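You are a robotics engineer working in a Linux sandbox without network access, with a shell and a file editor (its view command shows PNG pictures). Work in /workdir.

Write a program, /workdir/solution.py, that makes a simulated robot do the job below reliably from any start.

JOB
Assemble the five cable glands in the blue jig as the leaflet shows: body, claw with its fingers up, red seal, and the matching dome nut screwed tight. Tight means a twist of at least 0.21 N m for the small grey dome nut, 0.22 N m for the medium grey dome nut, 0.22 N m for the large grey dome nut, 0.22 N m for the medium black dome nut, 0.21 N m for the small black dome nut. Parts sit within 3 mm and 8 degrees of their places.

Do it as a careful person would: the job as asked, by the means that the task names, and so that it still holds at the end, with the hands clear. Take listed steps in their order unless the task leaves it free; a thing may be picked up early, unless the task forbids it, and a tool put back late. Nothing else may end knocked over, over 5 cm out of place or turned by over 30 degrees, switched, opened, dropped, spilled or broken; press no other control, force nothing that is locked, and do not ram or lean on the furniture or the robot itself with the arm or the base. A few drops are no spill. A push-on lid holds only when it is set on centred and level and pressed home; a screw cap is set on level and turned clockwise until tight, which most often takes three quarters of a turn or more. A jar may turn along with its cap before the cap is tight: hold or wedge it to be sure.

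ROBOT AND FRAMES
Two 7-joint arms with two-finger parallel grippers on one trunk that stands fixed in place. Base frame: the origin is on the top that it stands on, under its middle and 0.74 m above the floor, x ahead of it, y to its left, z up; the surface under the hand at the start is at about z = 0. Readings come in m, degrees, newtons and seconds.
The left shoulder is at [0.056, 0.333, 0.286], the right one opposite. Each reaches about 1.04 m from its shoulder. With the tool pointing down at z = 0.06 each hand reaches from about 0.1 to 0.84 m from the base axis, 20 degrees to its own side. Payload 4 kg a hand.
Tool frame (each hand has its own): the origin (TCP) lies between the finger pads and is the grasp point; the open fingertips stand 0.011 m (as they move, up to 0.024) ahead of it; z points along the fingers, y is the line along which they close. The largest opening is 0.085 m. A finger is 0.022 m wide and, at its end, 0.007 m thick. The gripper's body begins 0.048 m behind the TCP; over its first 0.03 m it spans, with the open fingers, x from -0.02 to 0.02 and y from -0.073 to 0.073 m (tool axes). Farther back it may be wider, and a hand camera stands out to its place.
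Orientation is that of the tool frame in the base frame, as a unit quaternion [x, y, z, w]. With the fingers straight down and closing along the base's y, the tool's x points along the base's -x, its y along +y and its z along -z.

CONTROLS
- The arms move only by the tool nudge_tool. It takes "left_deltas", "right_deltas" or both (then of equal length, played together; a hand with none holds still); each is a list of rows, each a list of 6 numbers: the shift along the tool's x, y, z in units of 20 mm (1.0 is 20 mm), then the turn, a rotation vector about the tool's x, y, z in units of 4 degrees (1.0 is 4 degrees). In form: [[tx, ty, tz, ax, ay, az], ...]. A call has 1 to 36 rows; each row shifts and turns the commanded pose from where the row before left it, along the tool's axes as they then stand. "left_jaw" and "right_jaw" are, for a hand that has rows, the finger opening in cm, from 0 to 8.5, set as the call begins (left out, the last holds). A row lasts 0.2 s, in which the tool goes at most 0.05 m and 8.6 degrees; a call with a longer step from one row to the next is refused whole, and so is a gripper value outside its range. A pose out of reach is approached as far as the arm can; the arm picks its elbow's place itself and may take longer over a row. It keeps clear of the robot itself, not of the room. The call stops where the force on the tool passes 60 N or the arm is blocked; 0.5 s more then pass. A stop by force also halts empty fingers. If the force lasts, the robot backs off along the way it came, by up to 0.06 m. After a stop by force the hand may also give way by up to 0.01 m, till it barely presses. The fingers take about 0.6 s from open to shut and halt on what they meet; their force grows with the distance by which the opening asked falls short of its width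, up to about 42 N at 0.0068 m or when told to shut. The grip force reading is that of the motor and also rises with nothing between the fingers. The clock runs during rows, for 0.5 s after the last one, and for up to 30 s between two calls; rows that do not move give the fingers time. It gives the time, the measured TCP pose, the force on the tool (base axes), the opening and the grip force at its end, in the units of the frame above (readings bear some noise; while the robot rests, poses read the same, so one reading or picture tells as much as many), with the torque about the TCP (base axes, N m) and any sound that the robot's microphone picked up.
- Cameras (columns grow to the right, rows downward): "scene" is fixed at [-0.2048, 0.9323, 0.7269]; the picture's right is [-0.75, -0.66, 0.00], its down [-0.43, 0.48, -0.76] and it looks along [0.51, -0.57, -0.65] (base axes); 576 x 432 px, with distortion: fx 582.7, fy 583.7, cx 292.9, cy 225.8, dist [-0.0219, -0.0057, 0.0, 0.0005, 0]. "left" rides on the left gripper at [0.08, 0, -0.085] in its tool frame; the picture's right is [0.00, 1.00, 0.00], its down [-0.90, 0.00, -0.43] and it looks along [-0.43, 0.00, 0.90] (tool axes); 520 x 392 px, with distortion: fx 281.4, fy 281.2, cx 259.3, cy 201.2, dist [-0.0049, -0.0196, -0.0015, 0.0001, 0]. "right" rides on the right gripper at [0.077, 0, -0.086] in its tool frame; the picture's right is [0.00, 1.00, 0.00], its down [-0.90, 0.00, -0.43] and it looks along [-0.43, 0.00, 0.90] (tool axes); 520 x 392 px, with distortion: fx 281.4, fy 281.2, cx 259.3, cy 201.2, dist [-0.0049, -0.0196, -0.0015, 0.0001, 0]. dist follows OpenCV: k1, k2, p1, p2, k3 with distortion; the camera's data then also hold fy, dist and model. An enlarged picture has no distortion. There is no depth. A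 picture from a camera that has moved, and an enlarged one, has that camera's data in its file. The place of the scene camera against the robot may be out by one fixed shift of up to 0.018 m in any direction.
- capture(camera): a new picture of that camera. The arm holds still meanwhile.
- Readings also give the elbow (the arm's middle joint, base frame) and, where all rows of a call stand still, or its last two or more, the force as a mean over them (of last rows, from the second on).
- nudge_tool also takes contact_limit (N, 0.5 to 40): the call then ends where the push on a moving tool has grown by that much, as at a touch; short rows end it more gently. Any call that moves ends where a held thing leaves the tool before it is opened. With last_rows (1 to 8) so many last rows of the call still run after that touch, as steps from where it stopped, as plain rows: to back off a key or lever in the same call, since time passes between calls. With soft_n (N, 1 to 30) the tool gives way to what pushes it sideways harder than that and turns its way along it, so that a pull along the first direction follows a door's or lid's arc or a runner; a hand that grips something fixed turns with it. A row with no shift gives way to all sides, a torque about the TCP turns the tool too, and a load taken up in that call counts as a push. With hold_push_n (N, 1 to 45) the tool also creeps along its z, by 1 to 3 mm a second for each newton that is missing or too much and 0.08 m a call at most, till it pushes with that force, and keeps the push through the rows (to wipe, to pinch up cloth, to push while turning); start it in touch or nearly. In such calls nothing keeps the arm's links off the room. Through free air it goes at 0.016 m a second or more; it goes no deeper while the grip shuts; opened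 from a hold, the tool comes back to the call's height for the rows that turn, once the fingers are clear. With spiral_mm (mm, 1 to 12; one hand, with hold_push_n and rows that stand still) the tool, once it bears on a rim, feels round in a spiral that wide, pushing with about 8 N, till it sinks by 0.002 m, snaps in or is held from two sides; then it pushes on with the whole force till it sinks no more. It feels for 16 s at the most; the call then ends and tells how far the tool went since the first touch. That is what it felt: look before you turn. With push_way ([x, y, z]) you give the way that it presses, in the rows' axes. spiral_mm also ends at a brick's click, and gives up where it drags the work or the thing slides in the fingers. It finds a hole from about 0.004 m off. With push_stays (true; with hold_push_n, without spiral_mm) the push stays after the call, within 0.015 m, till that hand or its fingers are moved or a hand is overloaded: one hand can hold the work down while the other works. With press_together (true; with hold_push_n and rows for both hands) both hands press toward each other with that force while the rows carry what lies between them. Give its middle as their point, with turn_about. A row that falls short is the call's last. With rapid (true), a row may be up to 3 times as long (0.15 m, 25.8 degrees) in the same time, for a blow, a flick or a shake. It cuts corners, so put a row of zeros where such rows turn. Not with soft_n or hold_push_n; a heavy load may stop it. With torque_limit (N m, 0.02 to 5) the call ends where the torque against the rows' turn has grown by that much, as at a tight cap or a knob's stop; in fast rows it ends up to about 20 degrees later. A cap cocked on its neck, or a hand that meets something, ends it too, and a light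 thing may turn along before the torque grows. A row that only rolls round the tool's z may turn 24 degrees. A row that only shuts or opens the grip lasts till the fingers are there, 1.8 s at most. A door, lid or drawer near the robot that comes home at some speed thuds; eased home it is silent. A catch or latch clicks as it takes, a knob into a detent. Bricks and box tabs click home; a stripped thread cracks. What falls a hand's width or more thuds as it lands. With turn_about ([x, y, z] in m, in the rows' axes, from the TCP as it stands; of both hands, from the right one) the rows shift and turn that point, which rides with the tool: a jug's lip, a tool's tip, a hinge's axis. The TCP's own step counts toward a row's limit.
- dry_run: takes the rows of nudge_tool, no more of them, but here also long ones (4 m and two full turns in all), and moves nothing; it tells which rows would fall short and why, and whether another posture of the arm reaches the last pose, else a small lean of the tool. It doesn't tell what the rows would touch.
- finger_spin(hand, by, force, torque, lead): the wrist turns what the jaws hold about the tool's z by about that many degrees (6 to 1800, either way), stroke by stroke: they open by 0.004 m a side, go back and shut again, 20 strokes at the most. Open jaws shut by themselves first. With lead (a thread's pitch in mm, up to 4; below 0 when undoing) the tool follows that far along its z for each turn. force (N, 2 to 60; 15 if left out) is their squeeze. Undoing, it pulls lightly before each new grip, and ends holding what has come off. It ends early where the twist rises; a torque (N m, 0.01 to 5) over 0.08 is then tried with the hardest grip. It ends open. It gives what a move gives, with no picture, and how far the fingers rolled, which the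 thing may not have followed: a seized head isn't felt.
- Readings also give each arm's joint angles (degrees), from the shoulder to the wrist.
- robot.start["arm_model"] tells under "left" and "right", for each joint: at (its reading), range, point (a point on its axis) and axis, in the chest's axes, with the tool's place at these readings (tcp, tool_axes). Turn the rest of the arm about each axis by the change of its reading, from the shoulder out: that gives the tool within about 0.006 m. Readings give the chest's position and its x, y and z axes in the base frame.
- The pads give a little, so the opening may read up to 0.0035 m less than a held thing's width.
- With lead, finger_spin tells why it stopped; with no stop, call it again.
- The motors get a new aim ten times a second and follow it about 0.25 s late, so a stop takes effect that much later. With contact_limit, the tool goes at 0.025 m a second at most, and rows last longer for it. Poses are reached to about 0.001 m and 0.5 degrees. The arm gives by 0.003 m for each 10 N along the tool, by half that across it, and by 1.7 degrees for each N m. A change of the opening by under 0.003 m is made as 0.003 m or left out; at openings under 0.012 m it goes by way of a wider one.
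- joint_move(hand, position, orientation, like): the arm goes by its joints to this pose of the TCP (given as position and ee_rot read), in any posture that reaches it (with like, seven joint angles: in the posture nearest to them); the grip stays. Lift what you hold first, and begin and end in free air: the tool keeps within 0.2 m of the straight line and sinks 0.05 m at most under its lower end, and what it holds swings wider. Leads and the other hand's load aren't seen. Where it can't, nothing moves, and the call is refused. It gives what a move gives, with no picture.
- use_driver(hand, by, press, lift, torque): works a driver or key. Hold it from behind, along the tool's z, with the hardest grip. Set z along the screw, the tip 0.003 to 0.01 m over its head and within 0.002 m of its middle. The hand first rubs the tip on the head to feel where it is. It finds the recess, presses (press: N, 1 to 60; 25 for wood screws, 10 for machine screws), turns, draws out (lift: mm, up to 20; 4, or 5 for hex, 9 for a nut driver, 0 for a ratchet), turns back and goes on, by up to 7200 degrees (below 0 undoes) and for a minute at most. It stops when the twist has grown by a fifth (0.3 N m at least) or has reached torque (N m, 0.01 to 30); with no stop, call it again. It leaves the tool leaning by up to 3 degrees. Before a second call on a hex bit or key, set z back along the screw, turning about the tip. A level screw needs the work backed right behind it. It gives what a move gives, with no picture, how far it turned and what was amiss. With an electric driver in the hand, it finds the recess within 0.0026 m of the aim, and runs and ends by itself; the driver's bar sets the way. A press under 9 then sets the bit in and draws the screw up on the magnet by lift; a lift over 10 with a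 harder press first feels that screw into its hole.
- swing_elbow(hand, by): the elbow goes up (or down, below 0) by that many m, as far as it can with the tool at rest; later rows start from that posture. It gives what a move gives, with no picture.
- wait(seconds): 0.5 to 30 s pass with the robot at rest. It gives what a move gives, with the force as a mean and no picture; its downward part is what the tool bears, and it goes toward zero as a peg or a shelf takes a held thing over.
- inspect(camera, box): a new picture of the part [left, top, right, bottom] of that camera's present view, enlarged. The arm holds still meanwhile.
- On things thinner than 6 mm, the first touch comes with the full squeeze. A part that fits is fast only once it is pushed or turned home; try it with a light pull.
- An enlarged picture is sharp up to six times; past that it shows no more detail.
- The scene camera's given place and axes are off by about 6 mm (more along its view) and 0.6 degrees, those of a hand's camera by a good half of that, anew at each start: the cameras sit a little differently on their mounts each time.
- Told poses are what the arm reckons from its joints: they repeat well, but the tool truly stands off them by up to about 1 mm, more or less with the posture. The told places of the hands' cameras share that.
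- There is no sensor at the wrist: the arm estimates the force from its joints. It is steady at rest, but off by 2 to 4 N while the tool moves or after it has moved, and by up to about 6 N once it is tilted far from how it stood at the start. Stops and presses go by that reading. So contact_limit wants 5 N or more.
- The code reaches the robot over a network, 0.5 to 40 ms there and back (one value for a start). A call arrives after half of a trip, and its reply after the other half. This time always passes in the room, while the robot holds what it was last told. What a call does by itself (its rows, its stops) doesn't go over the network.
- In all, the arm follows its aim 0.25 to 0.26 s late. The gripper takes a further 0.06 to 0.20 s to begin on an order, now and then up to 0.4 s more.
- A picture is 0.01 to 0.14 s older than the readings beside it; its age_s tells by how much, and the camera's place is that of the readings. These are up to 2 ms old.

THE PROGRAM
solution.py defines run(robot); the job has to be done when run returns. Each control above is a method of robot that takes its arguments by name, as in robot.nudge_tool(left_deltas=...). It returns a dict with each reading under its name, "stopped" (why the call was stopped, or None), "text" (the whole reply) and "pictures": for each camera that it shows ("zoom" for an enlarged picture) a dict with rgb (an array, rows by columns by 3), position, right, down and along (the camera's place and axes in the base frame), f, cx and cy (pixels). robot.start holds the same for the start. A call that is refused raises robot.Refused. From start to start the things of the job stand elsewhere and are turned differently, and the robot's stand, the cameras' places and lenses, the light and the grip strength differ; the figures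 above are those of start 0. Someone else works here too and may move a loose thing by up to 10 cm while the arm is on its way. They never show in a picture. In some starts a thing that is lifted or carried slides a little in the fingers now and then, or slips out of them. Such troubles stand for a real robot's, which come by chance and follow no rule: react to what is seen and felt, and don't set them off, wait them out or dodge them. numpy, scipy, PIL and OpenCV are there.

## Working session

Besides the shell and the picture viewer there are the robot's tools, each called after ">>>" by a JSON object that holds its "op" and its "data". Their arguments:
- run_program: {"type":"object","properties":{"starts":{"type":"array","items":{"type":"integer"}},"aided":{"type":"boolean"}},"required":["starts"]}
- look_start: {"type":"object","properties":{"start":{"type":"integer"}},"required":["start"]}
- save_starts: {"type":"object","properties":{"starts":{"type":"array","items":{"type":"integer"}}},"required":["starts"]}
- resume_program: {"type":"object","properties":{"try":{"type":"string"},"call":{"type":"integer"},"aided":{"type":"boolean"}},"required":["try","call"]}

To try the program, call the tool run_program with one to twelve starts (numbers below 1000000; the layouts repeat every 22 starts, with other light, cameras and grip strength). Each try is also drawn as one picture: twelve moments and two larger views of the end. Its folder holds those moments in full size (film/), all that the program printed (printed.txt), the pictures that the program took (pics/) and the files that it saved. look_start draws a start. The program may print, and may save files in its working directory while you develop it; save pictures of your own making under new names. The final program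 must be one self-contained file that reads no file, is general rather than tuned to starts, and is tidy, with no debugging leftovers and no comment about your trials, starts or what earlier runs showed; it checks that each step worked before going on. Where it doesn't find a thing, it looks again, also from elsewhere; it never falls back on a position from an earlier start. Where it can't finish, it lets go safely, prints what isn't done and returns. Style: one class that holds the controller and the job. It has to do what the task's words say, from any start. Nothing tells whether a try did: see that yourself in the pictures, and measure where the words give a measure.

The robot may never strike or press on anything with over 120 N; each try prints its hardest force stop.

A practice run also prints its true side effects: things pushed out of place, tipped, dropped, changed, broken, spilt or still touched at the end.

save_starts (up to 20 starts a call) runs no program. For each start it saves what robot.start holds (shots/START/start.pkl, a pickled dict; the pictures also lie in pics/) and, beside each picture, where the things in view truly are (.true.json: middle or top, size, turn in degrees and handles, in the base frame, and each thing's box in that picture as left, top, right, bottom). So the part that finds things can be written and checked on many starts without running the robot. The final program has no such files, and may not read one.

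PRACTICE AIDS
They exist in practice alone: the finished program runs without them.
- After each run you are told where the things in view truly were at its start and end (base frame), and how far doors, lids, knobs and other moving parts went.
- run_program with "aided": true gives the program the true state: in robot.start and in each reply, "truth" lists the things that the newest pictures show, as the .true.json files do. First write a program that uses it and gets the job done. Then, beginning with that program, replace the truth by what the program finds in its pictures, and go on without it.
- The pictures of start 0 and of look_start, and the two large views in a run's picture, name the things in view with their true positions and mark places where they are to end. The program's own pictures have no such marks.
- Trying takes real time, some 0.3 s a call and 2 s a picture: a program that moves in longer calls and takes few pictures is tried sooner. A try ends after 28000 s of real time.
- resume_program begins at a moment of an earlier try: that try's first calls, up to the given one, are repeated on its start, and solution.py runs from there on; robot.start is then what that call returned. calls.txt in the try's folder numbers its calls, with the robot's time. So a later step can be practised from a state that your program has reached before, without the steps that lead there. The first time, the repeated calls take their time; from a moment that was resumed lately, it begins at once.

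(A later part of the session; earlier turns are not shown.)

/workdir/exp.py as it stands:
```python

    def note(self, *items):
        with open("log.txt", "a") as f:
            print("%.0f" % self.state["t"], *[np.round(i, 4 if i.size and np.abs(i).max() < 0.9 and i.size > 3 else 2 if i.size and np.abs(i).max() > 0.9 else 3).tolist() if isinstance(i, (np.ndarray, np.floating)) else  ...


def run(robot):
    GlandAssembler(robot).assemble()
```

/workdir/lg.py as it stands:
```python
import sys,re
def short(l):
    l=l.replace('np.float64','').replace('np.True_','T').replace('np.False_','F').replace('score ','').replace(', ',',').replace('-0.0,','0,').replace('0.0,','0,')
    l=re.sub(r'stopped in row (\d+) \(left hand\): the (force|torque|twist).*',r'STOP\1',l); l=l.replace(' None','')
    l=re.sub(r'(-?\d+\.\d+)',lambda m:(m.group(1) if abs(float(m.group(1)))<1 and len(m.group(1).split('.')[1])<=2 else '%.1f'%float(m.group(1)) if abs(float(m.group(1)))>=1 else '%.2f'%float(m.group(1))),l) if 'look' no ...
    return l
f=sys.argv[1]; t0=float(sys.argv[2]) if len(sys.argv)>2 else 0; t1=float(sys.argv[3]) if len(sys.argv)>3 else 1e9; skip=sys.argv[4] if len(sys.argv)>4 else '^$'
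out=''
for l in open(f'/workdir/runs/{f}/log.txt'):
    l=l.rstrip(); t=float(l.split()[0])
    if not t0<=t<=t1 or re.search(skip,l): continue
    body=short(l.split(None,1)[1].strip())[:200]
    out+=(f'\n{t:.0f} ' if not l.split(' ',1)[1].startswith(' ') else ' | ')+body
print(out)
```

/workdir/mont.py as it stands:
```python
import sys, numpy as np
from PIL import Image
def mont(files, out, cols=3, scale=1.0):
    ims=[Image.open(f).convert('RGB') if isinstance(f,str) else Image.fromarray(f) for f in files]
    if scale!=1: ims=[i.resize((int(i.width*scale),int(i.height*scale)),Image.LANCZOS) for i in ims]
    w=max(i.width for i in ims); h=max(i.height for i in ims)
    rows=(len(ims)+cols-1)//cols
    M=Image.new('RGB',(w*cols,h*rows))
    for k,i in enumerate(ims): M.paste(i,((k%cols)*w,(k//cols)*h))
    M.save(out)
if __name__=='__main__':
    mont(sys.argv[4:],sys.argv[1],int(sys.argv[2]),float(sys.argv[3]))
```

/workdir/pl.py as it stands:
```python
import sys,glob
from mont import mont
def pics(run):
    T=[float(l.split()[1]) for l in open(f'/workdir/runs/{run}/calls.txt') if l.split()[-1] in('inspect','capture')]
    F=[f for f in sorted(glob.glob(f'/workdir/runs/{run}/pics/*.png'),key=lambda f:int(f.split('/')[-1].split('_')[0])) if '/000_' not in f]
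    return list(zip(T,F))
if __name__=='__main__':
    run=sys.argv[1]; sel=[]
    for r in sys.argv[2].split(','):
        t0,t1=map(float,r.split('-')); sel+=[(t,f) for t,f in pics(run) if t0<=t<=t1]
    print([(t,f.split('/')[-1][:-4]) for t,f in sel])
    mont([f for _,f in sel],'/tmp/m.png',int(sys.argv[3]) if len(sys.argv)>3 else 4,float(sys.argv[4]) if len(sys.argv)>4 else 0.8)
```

View /tmp/m.png

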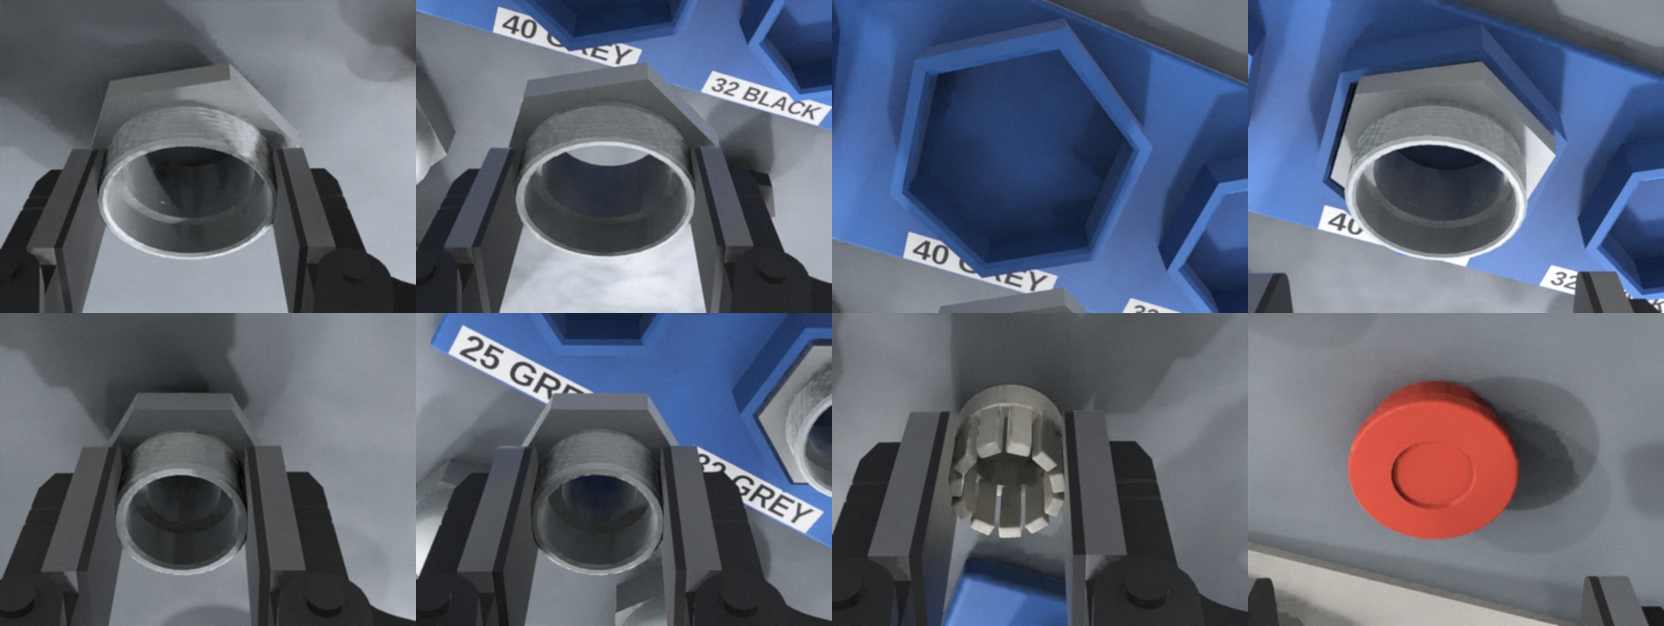

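```bash
cd /workdir && python3 lg.py 020_start0 70 560 'carry|plan|turn |DONE|survey|furn|grip|refine (claw|seal|pocket)' | cut -c1-900; grep -h "survey" runs/020_start*/log.txt | grep body | head -3;  grep -h furn runs/020_start{0,8}/log.txt | sed -n '1p;$p'
```

```text
77 look body 2 [0.386,0.438] body2:0.86 | refine body 0.67 [-0.65,-0.03] yaw 0.2 | lower left -0.4 [-0.17,-0.14] [-0.5,0,1.1] | refine body 0.60 [-0.17,-0.05] yaw -0.0 | held 0.53 [0.28,0,0.20] [0,0.92,-0.0] w -0.5 | lower left 0.6 [-0.23,-0.27] [-0.6,1.1,1.8] | refine body 0.65 [0.31,0.01] yaw 0.5 | seated body 2 0.65 off 0.3 tilt [-0.01,1.3,-0.47] 0.67
95 look body 1 [0.168,0.606] body1:0.91 | refine body 0.76 [0.02,-0.23] yaw -0.4 | lower left -0.8 [0.15,-0.04] [0.2,-1.4,0.5] | refine body 0.67 [-0.06,-0.09] yaw -0.2 | held 0.47 [-8.3,0,4.7] [0,-9.9,-0.0] w -1.0 | lower left 0.4 [-0.46,-0.91] [-3.0,-3.7,0.2] | refine body 0.41 [-0.02,-0.03] yaw -5.8 | seated body 1 0.41 off 0.0 tilt [1.9,-13.4,6.1] 0.57
116 look body 1 [0.079,0.444] body1b:0.72 | refine body 0.73 [0.44,0.35] yaw -2.1 | lower left -0.6 [-0.16,0.04] [-0.4,0.8,1.0] | refine body 0.59 [-0.10,-0.35] yaw 0.3 | set down [0.052,0.596,0.0] 0.004 | lower left 0.1 [0.11,0.12] [-0.7,-1.4,2.6]
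132 look body 1 [0.052,0.596] body1b:0.79 claw0:0.67 | refine body 0.70 [-0.14,0.25] yaw -0.1 | lower left 0.1 [0.07,-0.50] [-0.8,-1.2,-0.1] | refine body 0.62 [0.31,0.10] yaw 0.4 | held 0.41 [-3.0,0,4.8] [0,1.4,0.0] w -1.0 | lower left 0.6 [-0.12,0.43] [-0.6,0.9,4.0] | refine body 0.38 [2.5,-0.42] yaw 0.4 | seated body 1 0.38 off 2.6 tilt [-2.1,-12.1,-0.5] 0.55
152 look body 0 [0.184,0.404] body0:0.70 | refine body 0.73 [0.27,-0.16] yaw -2.5 | lower left 0.4 [-0.23,-0.05] [0.2,0,2.0] | refine body 0.44 [-0.46,0.42] yaw -0.1 | held 0.51 [0.34,0,-0.12] [0,0.03,0.0] w -0.8 | lower left -0.4 [-0.07,-0.19] [-1.8,-0.7,-0.7] | refine body 0.78 [0.31,0.20] yaw -1.1 | seated body 0 0.78 off 0.4 tilt [-0.04,0.16,1.1] 0.76
170 look body 0 [0.356,0.16] body0b:0.73 | refine body 0.71 [0.18,0.31] yaw -2.1 | lower left -0.3 [-0.47,-0.08] [-0.9,0.5,1.8] | refine body 0.64 [-0.29,0.02] yaw 0.2 | held 0.57 [0.75,0,-0.18] [0,0.27,0.0] w -0.4 | lower left 0.3 [-0.78,-0.25] [-1.9,0.2,1.2] | refine body 0.70 [-0.14,-0.39] yaw -0.0 | seated body 0 0.70 off 0.4 tilt [0.26,-0.14,0.02] 0.70
190 look claw 2 [0.376,0.593] claw2:0.73 | lower left -0.2 [0.20,0.24] [-1.0,0.7,1.5] | held 0.53 [-0.60,0,0.43] [0,-0.03,-0.0] w -1.4 | refine body 0.67 [-0.37,-0.34] yaw -0.5 | lower left -0.5 [-0.25,-0.11] [-1.7,0.3,1.5] | seated claw 2 0.61 off 0.2 tilt [-0.08,-0.32,0.0] 0.61
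207 look claw 1 [0.456,0.448] claw1:0.75 nut0:0.61 | lower left -0.3 [0.43,-0.03] [-1.8,-0.7,-0.4] | held 0.53 [-0.07,0,0.51] [0,-0.18,-0.0] w -1.4 | refine body 0.47 [-2.0,-0.35] yaw 2.2 | lower left 4.8 [0.66,0.10] [0.1,-0.5,-0.9] STOP3 | held 0.51 [0.44,0,0.01] [0,0.19,-0.0] w -1.4 | refine body 0.51 [0.65,1.0] yaw 4.7 | lower left 5.0 [0.42,-0.32] [-1.2,-1.6,1.8] STOP3 | held 0.55 [0.29,0,0.50] [0,-0.14,0.0] w -1.4 | refine body 0.48 [-0.02,-0.31] yaw -0.5 | lower left 5.4 [0.24,0.09] [-2.0,-0.7,1.5] STOP3 | held 0.54 [-0.17,0,0.26] [0,-0.29,0.0] w -1.4 | refine body 0.51 [0.31,0.00] yaw 1.6 | lower left 5.1 [0.22,0.09] [-1.2,-2.8,0.8] STOP3 | set down [0.392,0.416,0.0] 0.02 | lower left 0.1 [0.23,-0.17] [-1.5,-1.3,1.6]
242 look claw 1 [0.391,0.681] claw1:0.78 | lower left -0.8 [-0.33,-0.3] [-0.1,-0.4,-0.8] | held 0.53 [-0.32,0,-0.12] [0,0.02,-0.0] w -1.0 | refine body 0.51 [-0.05,0.05] yaw -0.9 | lower left 5.1 [0.83,-0.16] [-0.5,-1.0,0.9] STOP3 | held 0.51 [-0.38,0,-0.32] [0,-0.15,-0.0] w -1.0 | refine body 0.49 [-0.34,-0.01] yaw -1.2 | lower left 5.0 [0.98,-0.65] [-0.9,-1.1,0.7] STOP3 | held 0.49 [-0.43,0,-0.25] [0,-0.15,-0.0] w -1.0 | refine body 0.52 [0.03,-0.04] yaw 0.7 | lower left 5.2 [0.85,-0.0] [-1.7,-1.9,0.9] STOP3 | held 0.53 [-0.42,0,0.20] [0,-0.20,0.0] w -1.0 | refine body 0.53 [0.01,0.27] yaw 0.7 | lower left 5.0 [0.34,-0.67] [0,-2.3,-0.8] STOP3 | set down [0.392,0.576,0.0] 0.005 | lower left 0.0 [0.22,0.15] [-0.4,-0.7,1.2]
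277 look claw 1 [0.392,0.576] claw1:0.77 | lower left -0.3 [0.22,0.02] [-0.3,-1.6,0.3] | held 0.46 [-0.04,0,0.22] [0,-0.11,0.0] w -1.4 | refine body 0.47 [-0.27,-0.43] yaw -1.6 | lower left 4.5 [0.39,-0.33] [-1.9,-0.6,1.1] STOP3 | held 0.48 [-0.35,0,0.53] [0,-0.11,-0.0] w -1.4 | refine body 0.51 [0.07,0.30] yaw 1.6 | lower left 4.6 [0.82,-0.52] [-1.1,-0.6,-0.2] STOP3 | held 0.51 [-0.27,0,0.66] [0,-0.14,0.0] w -1.4 | refine body 0.51 [0.07,0.05] yaw 0.3 | lower left 4.9 [0.65,-0.58] [-1.1,-1.7,1.3] STOP3 | held 0.47 [-0.03,0,-0.06] [0,-0.08,0.0] w -1.4 | refine body 0.50 [0.03,-0.05] yaw -0.2 | lower left 4.6 [0.63,-0.62] [-1.2,-1.8,1.0] STOP3 | set down [0.392,0.576,0.0] 0.022 | lower left 0.3 [-0.50,0.26] [1.0,-1.5,2.4]
311 look claw 1 [0.392,0.576] claw1:0.79 | lower left -0.4 [-0.13,-0.51] [-0.1,-0.7,0.3] | held 0.48 [0.11,0,-0.12] [0,-0.14,-0.0] w -1.4 | refine body 0.47 [0.01,-0.03] yaw 0.1 | lower left 4.6 [0.41,-0.55] [-0.6,-1.2,0.8] STOP3 | held 0.53 [0.04,0,0.33] [0,-0.07,0.0] w -1.4 | refine body 0.49 [0.04,-0.06] yaw 0.2 | lower left 4.5 [0.27,-0.39] [-1.7,-1.6,1.5] STOP3 | held 0.52 [-0.07,0,0.28] [0,0.04,0.0] w -1.4 | refine body 0.49 [0.02,-0.04] yaw -0.0 | lower left 4.4 [0.55,-0.64] [-1.6,-0.9,1.7] STOP3 | held 0.52 [0.17,0,-0.15] [0,-0.06,0.0] w -1.4 | refine body 0.47 [-0.02,-0.07] yaw -0.8 | lower left 4.6 [0.37,-0.37] [-1.2,-0.6,0.9] STOP3 | set down [0.392,0.576,0.0] 0.022 | lower left -0.3 [-0.01,-0.09] [-1.7,-0.9,1.2]
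344 look claw 1 [0.392,0.576] claw1:0.77 | lower left -0.9 [-0.15,-0.61] [0.5,-0.9,-0.6] | held 0.55 [0.30,0,-0.03] [0,0.06,-0.0] w -1.4 | refine body 0.48 [-0.31,0.28] yaw 0.8 | lower left 3.6 [-0.17,-0.27] [-1.0,-2.8,1.0] STOP3 | held 0.50 [0.30,0,0.12] [0,-0.01,-0.0] w -1.4 | refine body 0.48 [0.05,-0.06] yaw -0.8 | lower left 3.9 [0.78,-0.41] [-1.5,-1.5,0.3] STOP3 | held 0.54 [0.19,0,-0.12] [0,0.07,-0.0] w -1.4 | refine body 0.51 [0.03,-0.06] yaw 0.0 | lower left 3.6 [0.56,-0.45] [-0.5,-2.0,0.6] STOP3 | held 0.56 [0.06,0,0.01] [0,0.01,-0.0] w -1.4 | refine body 0.44 [-0.05,-0.03] yaw 0.9 | lower left 3.8 [0.41,-0.22] [-1.9,-1.6,0.3] STOP3 | set down [0.392,0.576,0.0] 0.023 | lower left -0.1 [-0.35,0.99] [-1.0,-1.8,1.1]
378 look claw 1 [0.392,0.576] claw1:0.78 | lower left -0.8 [0.09,-0.49] [-0.7,-0.5,-0.3] | held 0.52 [0.26,0,0.12] [0,0.02,-0.0] w -1.4 | refine body 0.46 [0.32,-0.06] yaw -1.6 | lower left 4.8 [0.82,-0.27] [-1.0,0.3,1.1] STOP3 | held 0.52 [0.44,0,0.14] [0,0.16,0.0] w -1.4 | refine body 0.47 [0.01,0.35] yaw 0.8 | lower left 4.8 [0.30,-0.61] [-2.3,-2.1,0.3] STOP3 | held 0.54 [0.17,0,-0.25] [0,-0.03,-0.0] w -1.4 | refine body 0.47 [-0.04,0.02] yaw 0.7 | lower left 5.0 [0.84,-0.54] [-1.5,-1.6,1.5] STOP3 | held 0.51 [0.23,0,-0.02] [0,0.26,0.0] w -1.4 | refine body 0.45 [0.01,-0.00] yaw -0.2 | lower left 4.7 [1.0,-0.63] [0.1,-1.4,1.1] STOP3 | set down [0.392,0.576,0.0] 0.019 | lower left 0.4 [-0.33,-0.51] [-0.9,-1.5,0.1]
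412 look claw 1 [0.392,0.576] claw1:0.77 | lower left -0.8 [0.26,-0.56] [-1.2,-0.6,0.4] | held 0.50 [-0.11,0,0.46] [0,-0.06,-0.0] w -1.4 | refine body 0.47 [-0.76,-1.1] yaw -3.7 | lower left 5.0 [0.34,0.01] [-0.3,-1.5,0.5] STOP3 | held 0.54 [0.24,0,0.42] [0,-0.09,-0.0] w -1.4 | refine body 0.45 [1.3,0.43] yaw 4.7 | lower left -0.4 [0.03,0.18] [-1.6,-1.0,0.5] | seated claw 1 0.70 off 0.7 tilt [0.20,-0.25,-0.02] 0.70
433 look claw 1 [0.392,0.416] claw1:0.76 | lower left -0.1 [-0.37,0.21] [-1.8,-0.7,2.3] | held 0.56 [-0.46,0,0.32] [0,0.21,0.0] w -0.6 | refine body 0.35 [-2.0,0.96] yaw 2.4 | lower left 6.4 [-2.0,-0.33] [-0.8,-0.1,-0.5] STOP3 | held 0.22 [-2.7,0,1.5] [0,-8.8,-0.0] w -0.2 | refine body 0.43 [-1.7,-1.7] yaw -4.6 | lower left 5.6 [2.5,0.96] [-1.2,-0.1,1.3] STOP3 | held 0.23 [-6.2,0,4.3] [0,-13.2,-0.0] w -0.2 | refine body 0.43 [-0.32,0.62] yaw 3.8 | lower left 0.1 [-0.03,-0.58] [-1.9,-1.3,-0.6] | seated claw 1 0.25 off 0.0 tilt [1.7,-5.7,-0.02] 0.30
464 look claw 0 [0.473,0.586] claw0:0.69 | lower left -0.2 [-0.52,0.21] [-1.4,-0.9,0.4] | held 0.46 [1.3,0,-1.6] [0,0.46,0.0] w -0.8 | refine body 0.84 [-0.32,0.23] yaw 0.1 | lower left 0.5 [-0.34,-0.20] [-1.0,-1.5,1.0] | seated claw 0 0.62 off 1.0 tilt [0.23,-0.38,0.0] 0.63
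481 look claw 0 [0.1,0.532] claw0:0.78 | lower left -0.3 [-0.32,-0.44] [-1.3,-1.9,0.2] | held 0.43 [-0.18,0,0.08] [0,-0.09,0.0] w -0.4 | refine body 0.67 [-0.10,0.1] yaw -0.1 | lower left -0.2 [-0.21,-0.54] [-3.0,1.0,1.8] | seated claw 0 0.61 off 0.3 tilt [-1.3,0.34,0.01] 0.65
500 look seal 2 [0.175,0.47] seal2:0.88 | lower left 0.4 [-0.56,-0.06] [-0.2,-1.4,0.1] | held 0.53 [0.78,0,-1.1] [0,0.65,0.0] w -1.8 | lower left 0.6 [0.11,-0.28] [-1.6,-0.2,-0.2] | seated seal 2 0.81 off 0.6 tilt [0.04,-1.7,-0.03] 0.83
517 look seal 1 [0.289,0.677] seal1:0.88 | lower left -0.4 [0.04,-0.26] [-0.6,-1.1,-1.0] | held 0.60 [-0.39,0,0.24] [0,0.31,-0.0] w -1.4 | lower left -0.2 [-0.17,-0.30] [-2.1,-1.0,-0.1] | seated seal 1 0.80 off 0.1 tilt [-0.38,-3.0,0.0] 0.85
532 look seal 1 [0.114,0.262]
541 look seal 1 [0.114,0.261]
546 look seal 1 [0.113,0.261]
551 look seal 1 [0.113,0.261]
556 look seal 1 [0.114,0.262]
71 survey body0b(0.356,0.160):0.84 body0(0.184,0.404):0.77 body1(0.168,0.606):0.87 body1b(0.079,0.444):0.71 body2(0.386,0.438):0.81 claw0(0.473,0.586):0.79 claw0(0.100,0.532):0.76 claw1(0.391,0.681):0.79 claw1(0.456,0.448):0.81 claw2(0.376,0.593):0.76 nut0(0.422,0.501):0.71 nut0b(0.461,0.112):0.61 nut1(0.459,0.253):0.86 nut1b(0.189,0.532):0.68 nut2(0.437,0.332):0.85 seal0(0.399,0.255):0.90 seal0(0.131,0.148):0.95 seal1(0.289,0.677):0.91 seal1(0.114,0.262):0.88 seal2(0.175,0.470):0.90
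606 survey body1b(0.462,0.110):0.57 nut0(0.424,0.502):0.86 nut1(0.458,0.252):0.90 nut1b(0.190,0.532):0.78 nut2(0.437,0.333):0.86 seal0(0.400,0.256):0.93 seal0(0.131,0.148):0.93 seal1(0.113,0.262):0.88
682 survey body1b(0.460,0.111):0.58 nut0(0.422,0.501):0.86 nut1(0.458,0.252):0.90 nut1b(0.190,0.532):0.78 nut2(0.437,0.333):0.86 seal0(0.131,0.148):0.93 seal0(0.399,0.256):0.90 seal1(0.114,0.261):0.85
71 furniture [[[0.18, -0.61, -1.0], [0.38, -0.37, 0.27]], [[0.21, -0.53, -1.0], [0.42, -0.4, 0.27]], [[0.21, -0.2, -1.0], [0.42, 0.23, 0.27]]] [(array([0.275, 0.016]), 0.075)]
1132 furniture [[[0.18, -0.61, -1.0], [0.38, -0.36, 0.27]], [[0.2, -0.61, -1.0], [0.4, -0.48, 0.27]], [[0.21, -0.57, -1.0], [0.41, -0.39, 0.27]], [[0.21, -0.21, -1.0], [0.41, 0.23, 0.27]]] [(array([ 0.275, -0.084]), 0.075)]
```

```bash
cd /workdir && python3 pl.py 020_start0 101-114,138-143,459-463,531-537 4 0.75
```

```text
[(101.3, '097_zoom'), (104.5, '099_zoom'), (104.6, '100_zoom'), (112.3, '108_zoom'), (138.9, '134_zoom'), (532.5, '577_zoom')]
```

View /tmp/m.png

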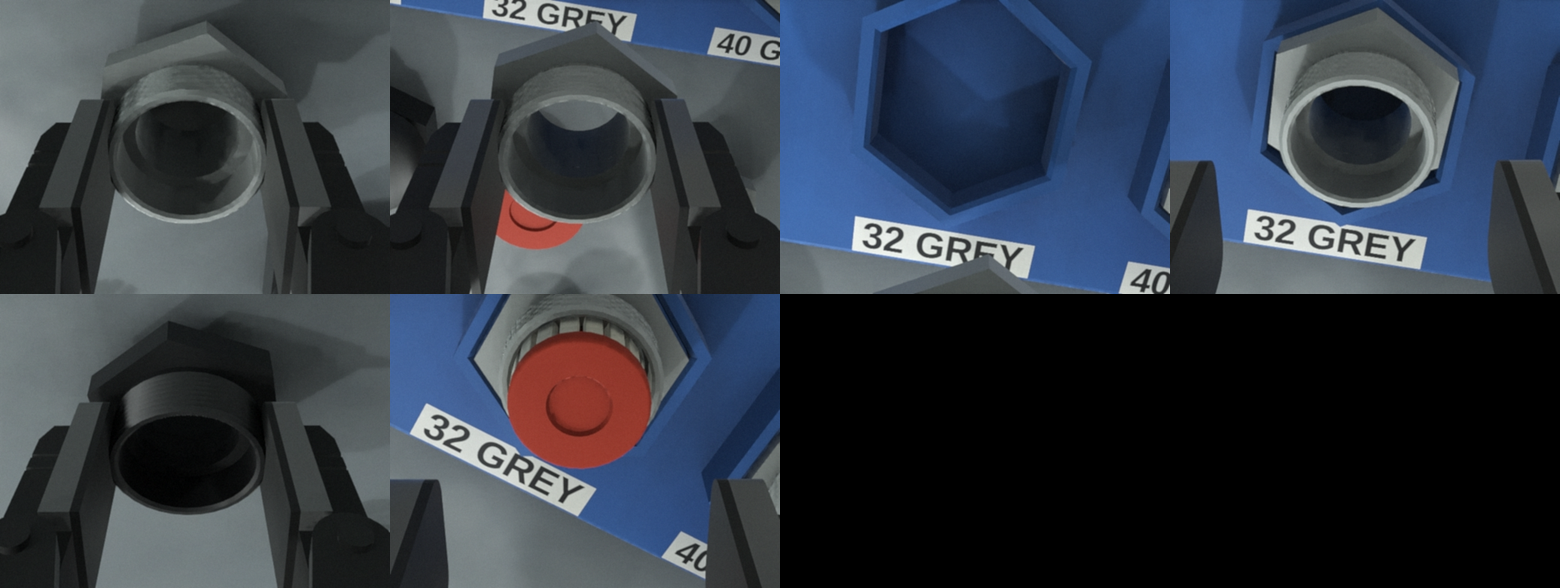

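```bash
cd /workdir && ls -ld --time-style=full-iso runs/020_start21/solution.py runs/020_start0/film.png runs/020_start21/film.png | cut -c30-; for s in 21 0 8; do python3 - $s <<'EOF'
import sys,re
L=open(f'/workdir/runs/020_start{sys.argv[1]}/log.txt').read().split('\n')
for i,l in enumerate(L):
    if ' stroke ' in l: print(l.replace('np.float64','')[:80])
    if re.search(r'DONE nut|FAILED nut',l):
        T=[x for x in L[:i] if ' turn ' in x][-3:]
        print('   ',l,[re.sub(r'\[.*','',x)+('S' if 'stopped' in x else '') for x in T])
EOF
done; grep " turn " runs/020_start21/log.txt | tail -14 | cut -c1-130
```

```text
469 1970-01-01 00:00:00.000000000 +0000 runs/020_start0/film.png
483 1970-01-01 00:00:00.000000000 +0000 runs/020_start21/film.png
096 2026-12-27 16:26:57.293737701 +0000 runs/020_start21/solution.py
543   stroke ((2.048768290945862), 0, (-209.96545893078195), 180)
    638 DONE nut 2 False ['625   turn 1440 w 0.5 z -1.4 ', '632   turn 1470 w 0.5 z -2.1 S', '636   turn 1471 w 0.2 z 0.1 S']
659   stroke ((2.165199848585203), 0, (105.32920900234171), 180)
    754 DONE nut 1 False ['739   turn 1439 w 0.2 z -1.2 ', '747   turn 1465 w 0.2 z -2.1 S', '752   turn 1471 w 0.2 z 0.4 S']
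774   stroke ((2.474128426789375), 0, (135.18337008917732), 180)
    870 DONE nut 1 True ['856   turn 1440 w 0.2 z -1.3 ', '864   turn 1471 w 0.5 z -1.4 S', '868   turn 1473 w 0.2 z 0.1 S']
890   stroke ((2.046684530794862), 0, (120.09803129833793), 180)
    985 DONE nut 0 False ['970   turn 1440 w 0.3 z -1.0 ', '979   turn 1485 w 0.3 z -1.4 S', '983   turn 1488 w 0.3 z 0.2 S']
1043   stroke ((3.235258201331255), -12, (59.894913394137404), 120)
    1217 DONE nut 0 True ['1199   turn 1620 w 0.3 z 0.0 ', '1209   turn 1709 w -0.1 z -0.2 S', '1215   turn 1714 w -0.1 z -0.1 S']
968   stroke ((2.9634620558904787), 0, (-224.7306840259232), 180)
    1064 DONE nut 2 False ['1051   turn 1440 w 0.0 z -0.7 ', '1058   turn 1459 w 0.4 z -1.2 S', '1062   turn 1464 w 0.4 z -1.2 S']
1083   stroke ((2.0621975784033495), 0, (-209.87407695199005), 180)
    1179 DONE nut 1 False ['1165   turn 1440 w 0.0 z -0.5 ', '1172   turn 1464 w 0.0 z -0.9 S', '1176   turn 1466 w 0.0 z -1.0 S']
1200   stroke ((2.062213593507236), 0, (104.71314427400281), 180)
    1294 DONE nut 0 False ['1279   turn 1440 w -0.2 z -0.9 ', '1288   turn 1477 w 0.2 z -1.0 S', '1292   turn 1483 w 0.2 z -1.1 S']
    1411 FAILED nut 0 True ['1279   turn 1440 w -0.2 z -0.9 ', '1288   turn 1477 w 0.2 z -1.0 S', '1292   turn 1483 w 0.2 z -1.1 S']
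634   stroke ((3.240339936480722), -12, (76.07951378254137), 120)
    792 DONE nut 1 False ['778   turn 1500 w 0.2 z -0.2 ', '786   turn 1528 w 0.2 z -0.4 S', '790   turn 1533 w 0.2 z 0.6 S']
818   stroke ((2.082939783079577), 0, (90.41514988624019), 180)
    909 DONE nut 1 True ['895   turn 1440 w 0.2 z -0.8 ', '902   turn 1470 w 0.2 z -1.4 S', '907   turn 1473 w 0.2 z -1.3 S']
928   stroke ((2.059807802557056), 0, (90.47528790996478), 180)
    1022 DONE nut 0 False ['1008   turn 1440 w 0.1 z -0.7 ', '1015   turn 1475 w 0.1 z -1.3 S', '1020   turn 1481 w -0.3 z 0.3 S']
    1132 FAILED nut 0 True ['1008   turn 1440 w 0.1 z -0.7 ', '1015   turn 1475 w 0.1 z -1.3 S', '1020   turn 1481 w -0.3 z 0.3 S']
1076   turn 360 w 0.7 z -1.7 [0.069, -0.034] [-2.3, 6.9, 0.5] -0.01 [2, 27, -11, 138, 31, 28, 20] None
1089   turn 480 w 0.7 z -1.7 [0.776, -0.331] [-2.5, 3.7, 1.5] 0.2 [2, 27, -10, 138, 30, 27, 21] None
1100   turn 600 w 0.3 z -1.7 [0.857, -0.442] [-4.0, 4.5, 2.2] -0.01 [2, 27, -10, 138, 30, 27, 21] None
1113   turn 720 w 0.3 z -1.5 [1.65, -1.04] [-6.1, 0.6, 2.5] 0.06 [3, 27, -9, 137, 29, 28, 22] None
1123   turn 840 w 0.3 z -1.5 [2.13, -1.55] [-6.2, -1.2, 2.9] 0.07 [3, 27, -9, 137, 28, 28, 23] None
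1134   turn 960 w 0.3 z -1.1 [2.96, -1.84] [-7.3, -4.2, 1.8] 0.02 [3, 27, -9, 137, 27, 28, 24] None
1145   turn 1080 w 2.9 z -0.2 [4.85, -4.55] [-7.1, -14.3, 4.9] 0.07 [3, 27, -9, 137, 27, 27, 24] None
1157   turn 1199 w 2.5 z 0.4 [5.32, -4.16] [-8.1, -14.3, 6.3] 0.24 [2, 27, -9, 136, 26, 27, 25] None
1167   turn 1320 w 2.2 z -0.0 [6.03, -4.26] [-8.9, -17.4, 6.3] 0.16 [3, 27, -8, 136, 26, 27, 25] None
1178   turn 1415 w 2.2 z -0.5 [9.51, -4.25] [0.5, -1.9, -2.3] -0.25 [0, 28, -6, 133, 15, 30, 16] stopped in row 15 (left hand): th
1189   turn 1500 w 0.3 z -0.6 [0.759, -0.04] [0.7, 3.6, 0.3] 0.01 [5, 27, -6, 138, 28, 26, 23] None
1199   turn 1620 w 0.3 z 0.0 [1.38, 0.37] [0.4, -4.8, 2.5] 0.08 [4, 27, -7, 138, 28, 26, 24] None
1209   turn 1709 w -0.1 z -0.2 [3.35, -0.66] [2.1, 3.1, 0.0] 0.06 [1, 28, -4, 133, 13, 30, 12] stopped in row 12 (left hand): the 
1215   turn 1714 w -0.1 z -0.1 [0.509, 0.098] [-1.8, 2.7, -0.4] 0.18 [-6, 28, 2, 134, -9, 30, -9] stopped in row 3 (left hand): th
```

```bash
cd /workdir && ls && wc -l src/*.py exp.py && cat build.sh && cat src/a_head.py src/b_vis.py
```

```text
base.py
build.sh
cam4.npy
dev.py
e1.py
e2.py
e3.py
e4.py
e5.py
e6.py
e7.py
e8.py
exp.py
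jigs.json
lg.py
mock.py
mont.py
pics
pl.py
runs
scenecams.pkl
shots
solution.py
src
start0
t1.py
t2.py
t3.py
t4.py
t5.py
t6.py
t7.py
t8.py
t9.py
vis.py
   49 src/a_head.py
  246 src/b_vis.py
  186 src/c_find.py
  130 src/d_arm.py
  200 src/e_job.py
  384 src/f_job.py
    8 exp.py
 1203 total
#!/bin/sh
cd /workdir; cat src/[a-f]_*.py ${1:-src/z_run.py} > solution.py; python3 -c "import ast;ast.parse(open('solution.py').read())"
"""Assemble five cable glands in their jig with the left arm and its hand camera."""
from functools import lru_cache, partial
from itertools import product
from types import SimpleNamespace

import cv2
import numpy as np
from scipy.optimize import least_squares
from scipy.spatial.transform import Rotation

UP = np.array([0.0, 0.0, 1.0])

# Part dimensions in m, for the small, medium and large size.
ACROSS_FLATS = (0.033, 0.042, 0.052)
NECK = (0.013, 0.0175, 0.02225)
BORE = (0.0105, 0.015, 0.01975)
RING = (0.010, 0.0145, 0.0195)
HOLE = (0.0051, 0.0078, 0.0109)
RECESS = (0.0039, 0.0067, 0.0097)
DOME = 0.005
RIM = 0.022
HEIGHT = {"body": 0.030, "claw": 0.018, "seal": 0.016, "nut": 0.025}
HEXAGONAL = ("body", "nut")

# Height of each part's foot in the jig (the nut's as it is set on), and the height at which it meets what takes it.
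SEAT = {"body": 0.006, "claw": 0.026, "seal": 0.032, "nut": 0.033}
MOUTH = {"body": 0.014, "claw": 0.036, "seal": 0.044, "nut": 0.037}

# How a part is gripped: height of the fingertips over its foot, squeeze, and height over its seat where it is let go.
TIP = {"body": 0.0185, "claw": 0.008, "seal": 0.0098, "nut": 0.004}
SQUEEZE = {"body": 0.006, "claw": 0.0045, "seal": 0.006, "nut": 0.008}
DROP = {"body": 0.001, "claw": 0.0035, "seal": 0.0035, "nut": 0.0}

# The nut's thread: pitch in m, turn from set on to tight in degrees, and the twist in N m at which turning ends.
PITCH, TRAVEL, TWIST = 0.0015, 1450, 0.45

# The jig's pockets from the grey end on: size, whether the gland is black, offset along the row.
POCKETS = ((0, False, 0.153), (1, False, 0.0785), (2, False, 0.0), (1, True, -0.0785), (0, True, -0.153))

# The left arm.
SHOULDER = np.array([0.06, 0.33, 0.2857])
UPPER_ARM, FOREARM, HAND = 0.4208, 0.3143, 0.3095
OPEN = 0.085
HOVER = 0.045
TOUCH = 8
CLEAR_OF_FINGERS = 0.12

# The boards that carry the leaflets.
BOARD_SLOPE, BOARD_DEPTH, BOARD_HEIGHT = np.radians(60), 0.2, 0.27


# ---------------------------------------------------------------- geometry

def unit(v):
    return v / np.maximum(np.linalg.norm(v, axis=-1, keepdims=True), 1e-12)


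def spin(vector):
    """Rotation matrix of a rotation vector in radians."""
    return cv2.Rodrigues(np.asarray(vector, float))[0]


def yawed(degrees):
    return spin(UP * np.radians(degrees))


def wrap(angle, period=360.0):
    return (angle + period / 2) % period - period / 2


def hex_radius(x, y):
    x, y = np.abs(x), np.abs(y)
    return np.maximum(x, 0.5 * x + 0.8660254 * y)


def shape(kind, size):
    """A thing in its own frame: solids (inner, outer, bottom, top) and edges (radius, height), round and hexagonal."""
    flat, neck, bore, ring = ACROSS_FLATS[size] / 2, NECK[size], BORE[size], RING[size]
    wall, hole = ring - 0.0027, HOLE[size]
    form = SimpleNamespace(tubes=[], hexagons=[], circles=[], loops=[], dome=None)
    if kind == "pocket":
        form.hexagons = [(flat + 0.0016, flat + 0.0046, 0.004, RIM)]
        form.loops = [(flat + 0.0046, RIM), (flat + 0.0016, RIM), (flat + 0.0005, RIM - 0.0015)]
    elif kind == "body":
        form.tubes = [(wall, neck, 0, 0.020), (bore, neck, 0.016, 0.030)]
        form.hexagons = [(neck, flat, 0.0093, 0.0163)]
        form.circles = [(neck, 0.030), (bore, 0.030), (neck, 0.0163)]
        form.loops = [(flat, 0.0163), (flat, 0.0093)]
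    elif kind == "claw":
        form.tubes = [(wall, ring, 0, 0.018)]
        form.circles = [(ring - 0.0003, 0.018), (wall, 0.018), (ring, 0), (wall, 0)]
    elif kind == "seal":
        form.tubes = [(0, wall - 0.001, 0, 0.012), (0, ring, 0.012, 0.016)]
        form.circles = [(ring - 0.0002, 0.0155), (RECESS[size], 0.016), (wall - 0.001, 0)]
    else:
        form.tubes = [(neck, flat - 0.0005, 0.013, 0.020), (hole, flat - 0.003, 0.0225, 0.025)]
        form.hexagons = [(neck, flat, 0, 0.013)]
        form.circles = [(hole + 0.0002, 0.025), (hole, 0.022)]
        form.loops = [(flat, 0.0132), (flat, 0)]
        form.dome = (flat - 0.0003 - DOME, 0.025 - DOME)
    return form


def inside(form, points, slack=3e-4):
    x, y, z = points[..., 0], points[..., 1], points[..., 2]
    r = np.hypot(x, y)
    hit = np.zeros(r.shape, bool)
    for solids, extent in ((form.tubes, r), (form.hexagons, hex_radius(x, y))):
        for inner, outer, low, high in solids:
            hit |= (extent > inner + slack) & (extent < outer - slack) & (z > low + slack) & (z < high - slack)
    if form.dome:
        radius, height = form.dome
        hit |= np.hypot(r - radius, z - height) < DOME - slack
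    return hit


def line(start, end, step):
    count = max(2, int(np.linalg.norm(end - start) / step))
    points = start + (end - start) * ((np.arange(count) + 0.5) / count)[:, None]
    return points, np.tile(unit(end - start), (count, 1))


def circle(radius, z, step):
    a = np.linspace(0, 2 * np.pi, max(12, int(2 * np.pi * radius / step)), endpoint=False)
    return (np.c_[radius * np.cos(a), radius * np.sin(a), np.full(len(a), z)],
            np.c_[-np.sin(a), np.cos(a), np.zeros(len(a))])


def hex_corners(flat, z):
    a = np.radians(np.arange(30, 391, 60))
    return np.c_[np.cos(a), np.sin(a), 0 * a] * flat / 0.8660254 + z * UP


def joined(curves):
    return tuple(np.vstack(column) for column in zip(*curves))


def edges_of(form, eye, step):
    """All edges and silhouettes of a form seen from eye, hidden ones too, each as points and tangents."""
    curves = [circle(radius, z, step) for radius, z in form.circles]
    for flat, z in form.loops:
        corners = hex_corners(flat, z)
        curves.append(joined(line(corners[i], corners[i + 1], step) for i in range(6)))
    if form.dome:
        rim, along = circle(*form.dome, step * form.dome[0] / (form.dome[0] + DOME))
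        outward, sight = unit(rim * [1, 1, 0]), unit(eye - rim)
        rise = np.arctan2(-(sight * outward).sum(1), sight[:, 2])[:, None]
        far = (rise[:, 0] > -0.15) & (rise[:, 0] < 1.6)
        curves.append(((rim + DOME * (np.cos(rise) * outward + np.sin(rise) * UP))[far], along[far]))
    distance, bearing = np.hypot(*eye[:2]), np.arctan2(eye[1], eye[0])
    if distance > max(0.05, 0.3 * abs(eye[2])):
        for _, flat, low, high in form.hexagons:
            curves.append(joined(line(a, b, step) for a, b in zip(hex_corners(flat, low)[:6], hex_corners(flat, high))))
        for _, radius, low, high in form.tubes[:1 if form.dome else None]:
            sides = [radius * np.array([np.cos(a), np.sin(a), 0])
                     for a in bearing + np.arccos(radius / distance) * np.array([1, -1])]
            curves.append(joined(line(side + low * UP, side + high * UP, step) for side in sides))
    return curves


def covered(form, points, eye):
    rays = points[:, None] + unit(eye - points)[:, None] * np.arange(0.0008, 0.05, 0.0014)[:, None]
    return inside(form, rays).any(1)


def contour(kind, size, eye, step=0.001):
    """Points and tangents of the edges of a thing that show from eye, in the thing's own frame."""
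    form = shape(kind, size)
    points, tangents = joined(edges_of(form, eye, step))
    seen = ~covered(form, points, eye)
    return points[seen], tangents[seen]


# ---------------------------------------------------------------- pictures

def edge_field(rgb, valid=None):
    """Edge direction as a doubled angle, scaled to at most 1 for a plain edge; also the edge strength."""
    smooth = cv2.GaussianBlur(np.sqrt(rgb + 6), (0, 0), 0.8)
    dx, dy = cv2.Sobel(smooth, -1, 1, 0) / 8, cv2.Sobel(smooth, -1, 0, 1) / 8
    xx, yy, xy = (dx * dx).mean(2), (dy * dy).mean(2), (dx * dy).mean(2)
    floor = 5 * np.quantile((xx + yy)[valid], 0.4) + 0.07 ** 2
    return (np.dstack([xx - yy, 2 * xy]) / (xx + yy + floor)[..., None]).astype(np.float32), np.dstack([xx, yy, xy])


def make_camera(picture, error):
    """The camera of a picture, corrected by error: a shift and a turn in the camera's own axes."""
    axes = unit(np.array([picture["right"], picture["down"], picture["along"]], float))
    return SimpleNamespace(
        eye=np.array(picture["position"], float) + axes.T @ error[:3], axes=spin(error[3:]) @ axes,
        focus=np.array([picture["f"], picture.get("fy", picture["f"])]),
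        centre=np.array([picture["cx"], picture["cy"]]), bend=picture.get("dist", [0, 0])[:2])


def make_view(picture, error=np.zeros(6)):
    view = make_camera(picture, error)
    view.picture, view.rgb = picture, np.asarray(picture["rgb"], np.float32)
    view.edges, view.tensor = edge_field(view.rgb)
    return view


def project(view, points):
    local = (points - view.eye) @ view.axes.T
    flat = local[..., :2] / np.maximum(local[..., 2:], 1e-3)
    r2 = np.minimum((flat ** 2).sum(-1, keepdims=True), 2.0)
    return flat * (1 + view.bend[0] * r2 + view.bend[1] * r2 ** 2) * view.focus + view.centre


def in_picture(view, pixels, border=2):
    return ((pixels >= border) & (pixels <= np.array(view.rgb.shape[1::-1]) - 1 - border)).all(-1)


def on_plane(view, pixels, z):
    rays = np.c_[(np.atleast_2d(pixels) - view.centre) / view.focus, np.ones(len(np.atleast_2d(pixels)))] @ view.axes
    return view.eye + rays * (z - view.eye[2]) / np.minimum(rays[:, 2:], -0.2)


def sample(image, pixels):
    pixels = pixels.astype(np.float32)
    grid = pixels.reshape(-1, pixels.shape[-2], 2)
    return cv2.remap(image, grid, None, cv2.INTER_LINEAR).reshape(pixels.shape[:-1] + image.shape[2:])


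def edge_normals(view, points, tangents):
    pixels = project(view, points)
    along = unit(project(view, points + 1e-4 * tangents) - pixels)
    return pixels, np.stack([along[..., 1], -along[..., 0]], -1)


def edge_response(view, pixels, normals):
    """How plainly an edge with the given normals shows at the pixels, from -1 to 1."""
    field = sample(view.edges, pixels)
    nx, ny = normals[..., 0], normals[..., 1]
    return field[..., 0] * (nx * nx - ny * ny) + field[..., 1] * 2 * nx * ny


def nearest_edges(view, pixels, normals, reach):
    """Offset along the normals to the strongest edge within reach pixels, and how plain that edge is."""
    steps = np.linspace(-reach, reach, 13)
    tensor = sample(view.tensor, pixels[:, None] + normals[:, None] * steps[:, None])
    nx, ny = normals[:, :1], normals[:, 1:]
    strength = np.sqrt(np.maximum(tensor[..., 0] * nx * nx + tensor[..., 1] * ny * ny + 2 * tensor[..., 2] * nx * ny, 0))
    peak = strength.argmax(1)
    rows, k = np.arange(len(peak)), np.clip(peak, 1, 11)
    before, at, after = strength[rows, k - 1], strength[rows, k], strength[rows, k + 1]
    offset = steps[k] + (steps[1] - steps[0]) * np.clip((after - before) / (4 * at - 2 * before - 2 * after + 1e-9), -1, 1)
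    plain = edge_response(view, pixels + normals * offset[:, None], normals)
    return offset, np.maximum(plain, 0) * (k == peak)


def shift(direction, reach):
    return np.r_[np.asarray(direction, float) * reach, 0, 0, 0]


def swing(axis, degrees):
    return np.r_[0, 0, 0, np.asarray(axis, float) * np.radians(degrees)]


def fit(view, outline, centre, turn, freedoms, hidden=None):
    """Moves a model within the freedoms (shifts and swings about its centre) until its edges lie on the picture's.

    outline(eye) gives the model's edges in its own frame; hidden(points) tells which of them something covers.
    Returns the centre, the rotation and the mean edge response.
    """
    freedoms = np.array(freedoms)
    count = {1: 41, 2: 21, 3: 13, 4: 9}.get(len(freedoms), 7)
    grid = np.array(list(product(np.linspace(-1, 1, count), repeat=len(freedoms))), np.float32)
    scale, polishes = 1.0, 0
    while True:
        points, tangents = outline(turn.T @ (view.eye - centre))
        points, tangents = points @ turn.T, tangents @ turn.T
        pixels, normals = edge_normals(view, centre + points, tangents)
        shown = in_picture(view, pixels) & ~(hidden(centre + points) if hidden else np.False_)
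        if shown.sum() < 20:
            return centre, turn, 0.0
        points, pixels, normals = points[shown], pixels[shown], normals[shown]
        if polishes == 3:
            return centre, turn, float(edge_response(view, pixels, normals).mean())
        moved = centre + points + 1e-2 * (freedoms[:, None, :3] + np.cross(freedoms[:, None, 3:], points))
        slope = ((project(view, moved) - pixels) * normals).sum(-1) * 1e2
        spacing = np.sqrt((slope ** 2).mean(1)).max() * scale * 2 / (count - 1)
        if spacing > 0.5:
            offsets = grid @ (slope * scale).astype(np.float32)
            reach = int(np.abs(offsets).max()) + 2
            along = normals[:, None] * np.arange(-reach, reach + 1)[:, None]
            profile = cv2.GaussianBlur(edge_response(view, pixels[:, None] + along, normals[:, None]),
                                       (int(spacing) * 2 + 3, 1), 0.35 * spacing + 0.3)
            step = scale * grid[profile[np.arange(len(pixels)), np.rint(offsets).astype(int) + reach].sum(1).argmax()]
            scale *= 2.6 / (count - 1)
        else:
            offset, weight = nearest_edges(view, pixels, normals, 3.0)
            weighted = slope * weight / (1 + offset ** 2)
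            step = np.linalg.solve(weighted @ slope.T + 10 * np.eye(len(slope)), weighted @ offset)
            polishes += 1
        move = step @ freedoms
        centre, turn = centre + move[:3], spin(move[3:]) @ turn
```

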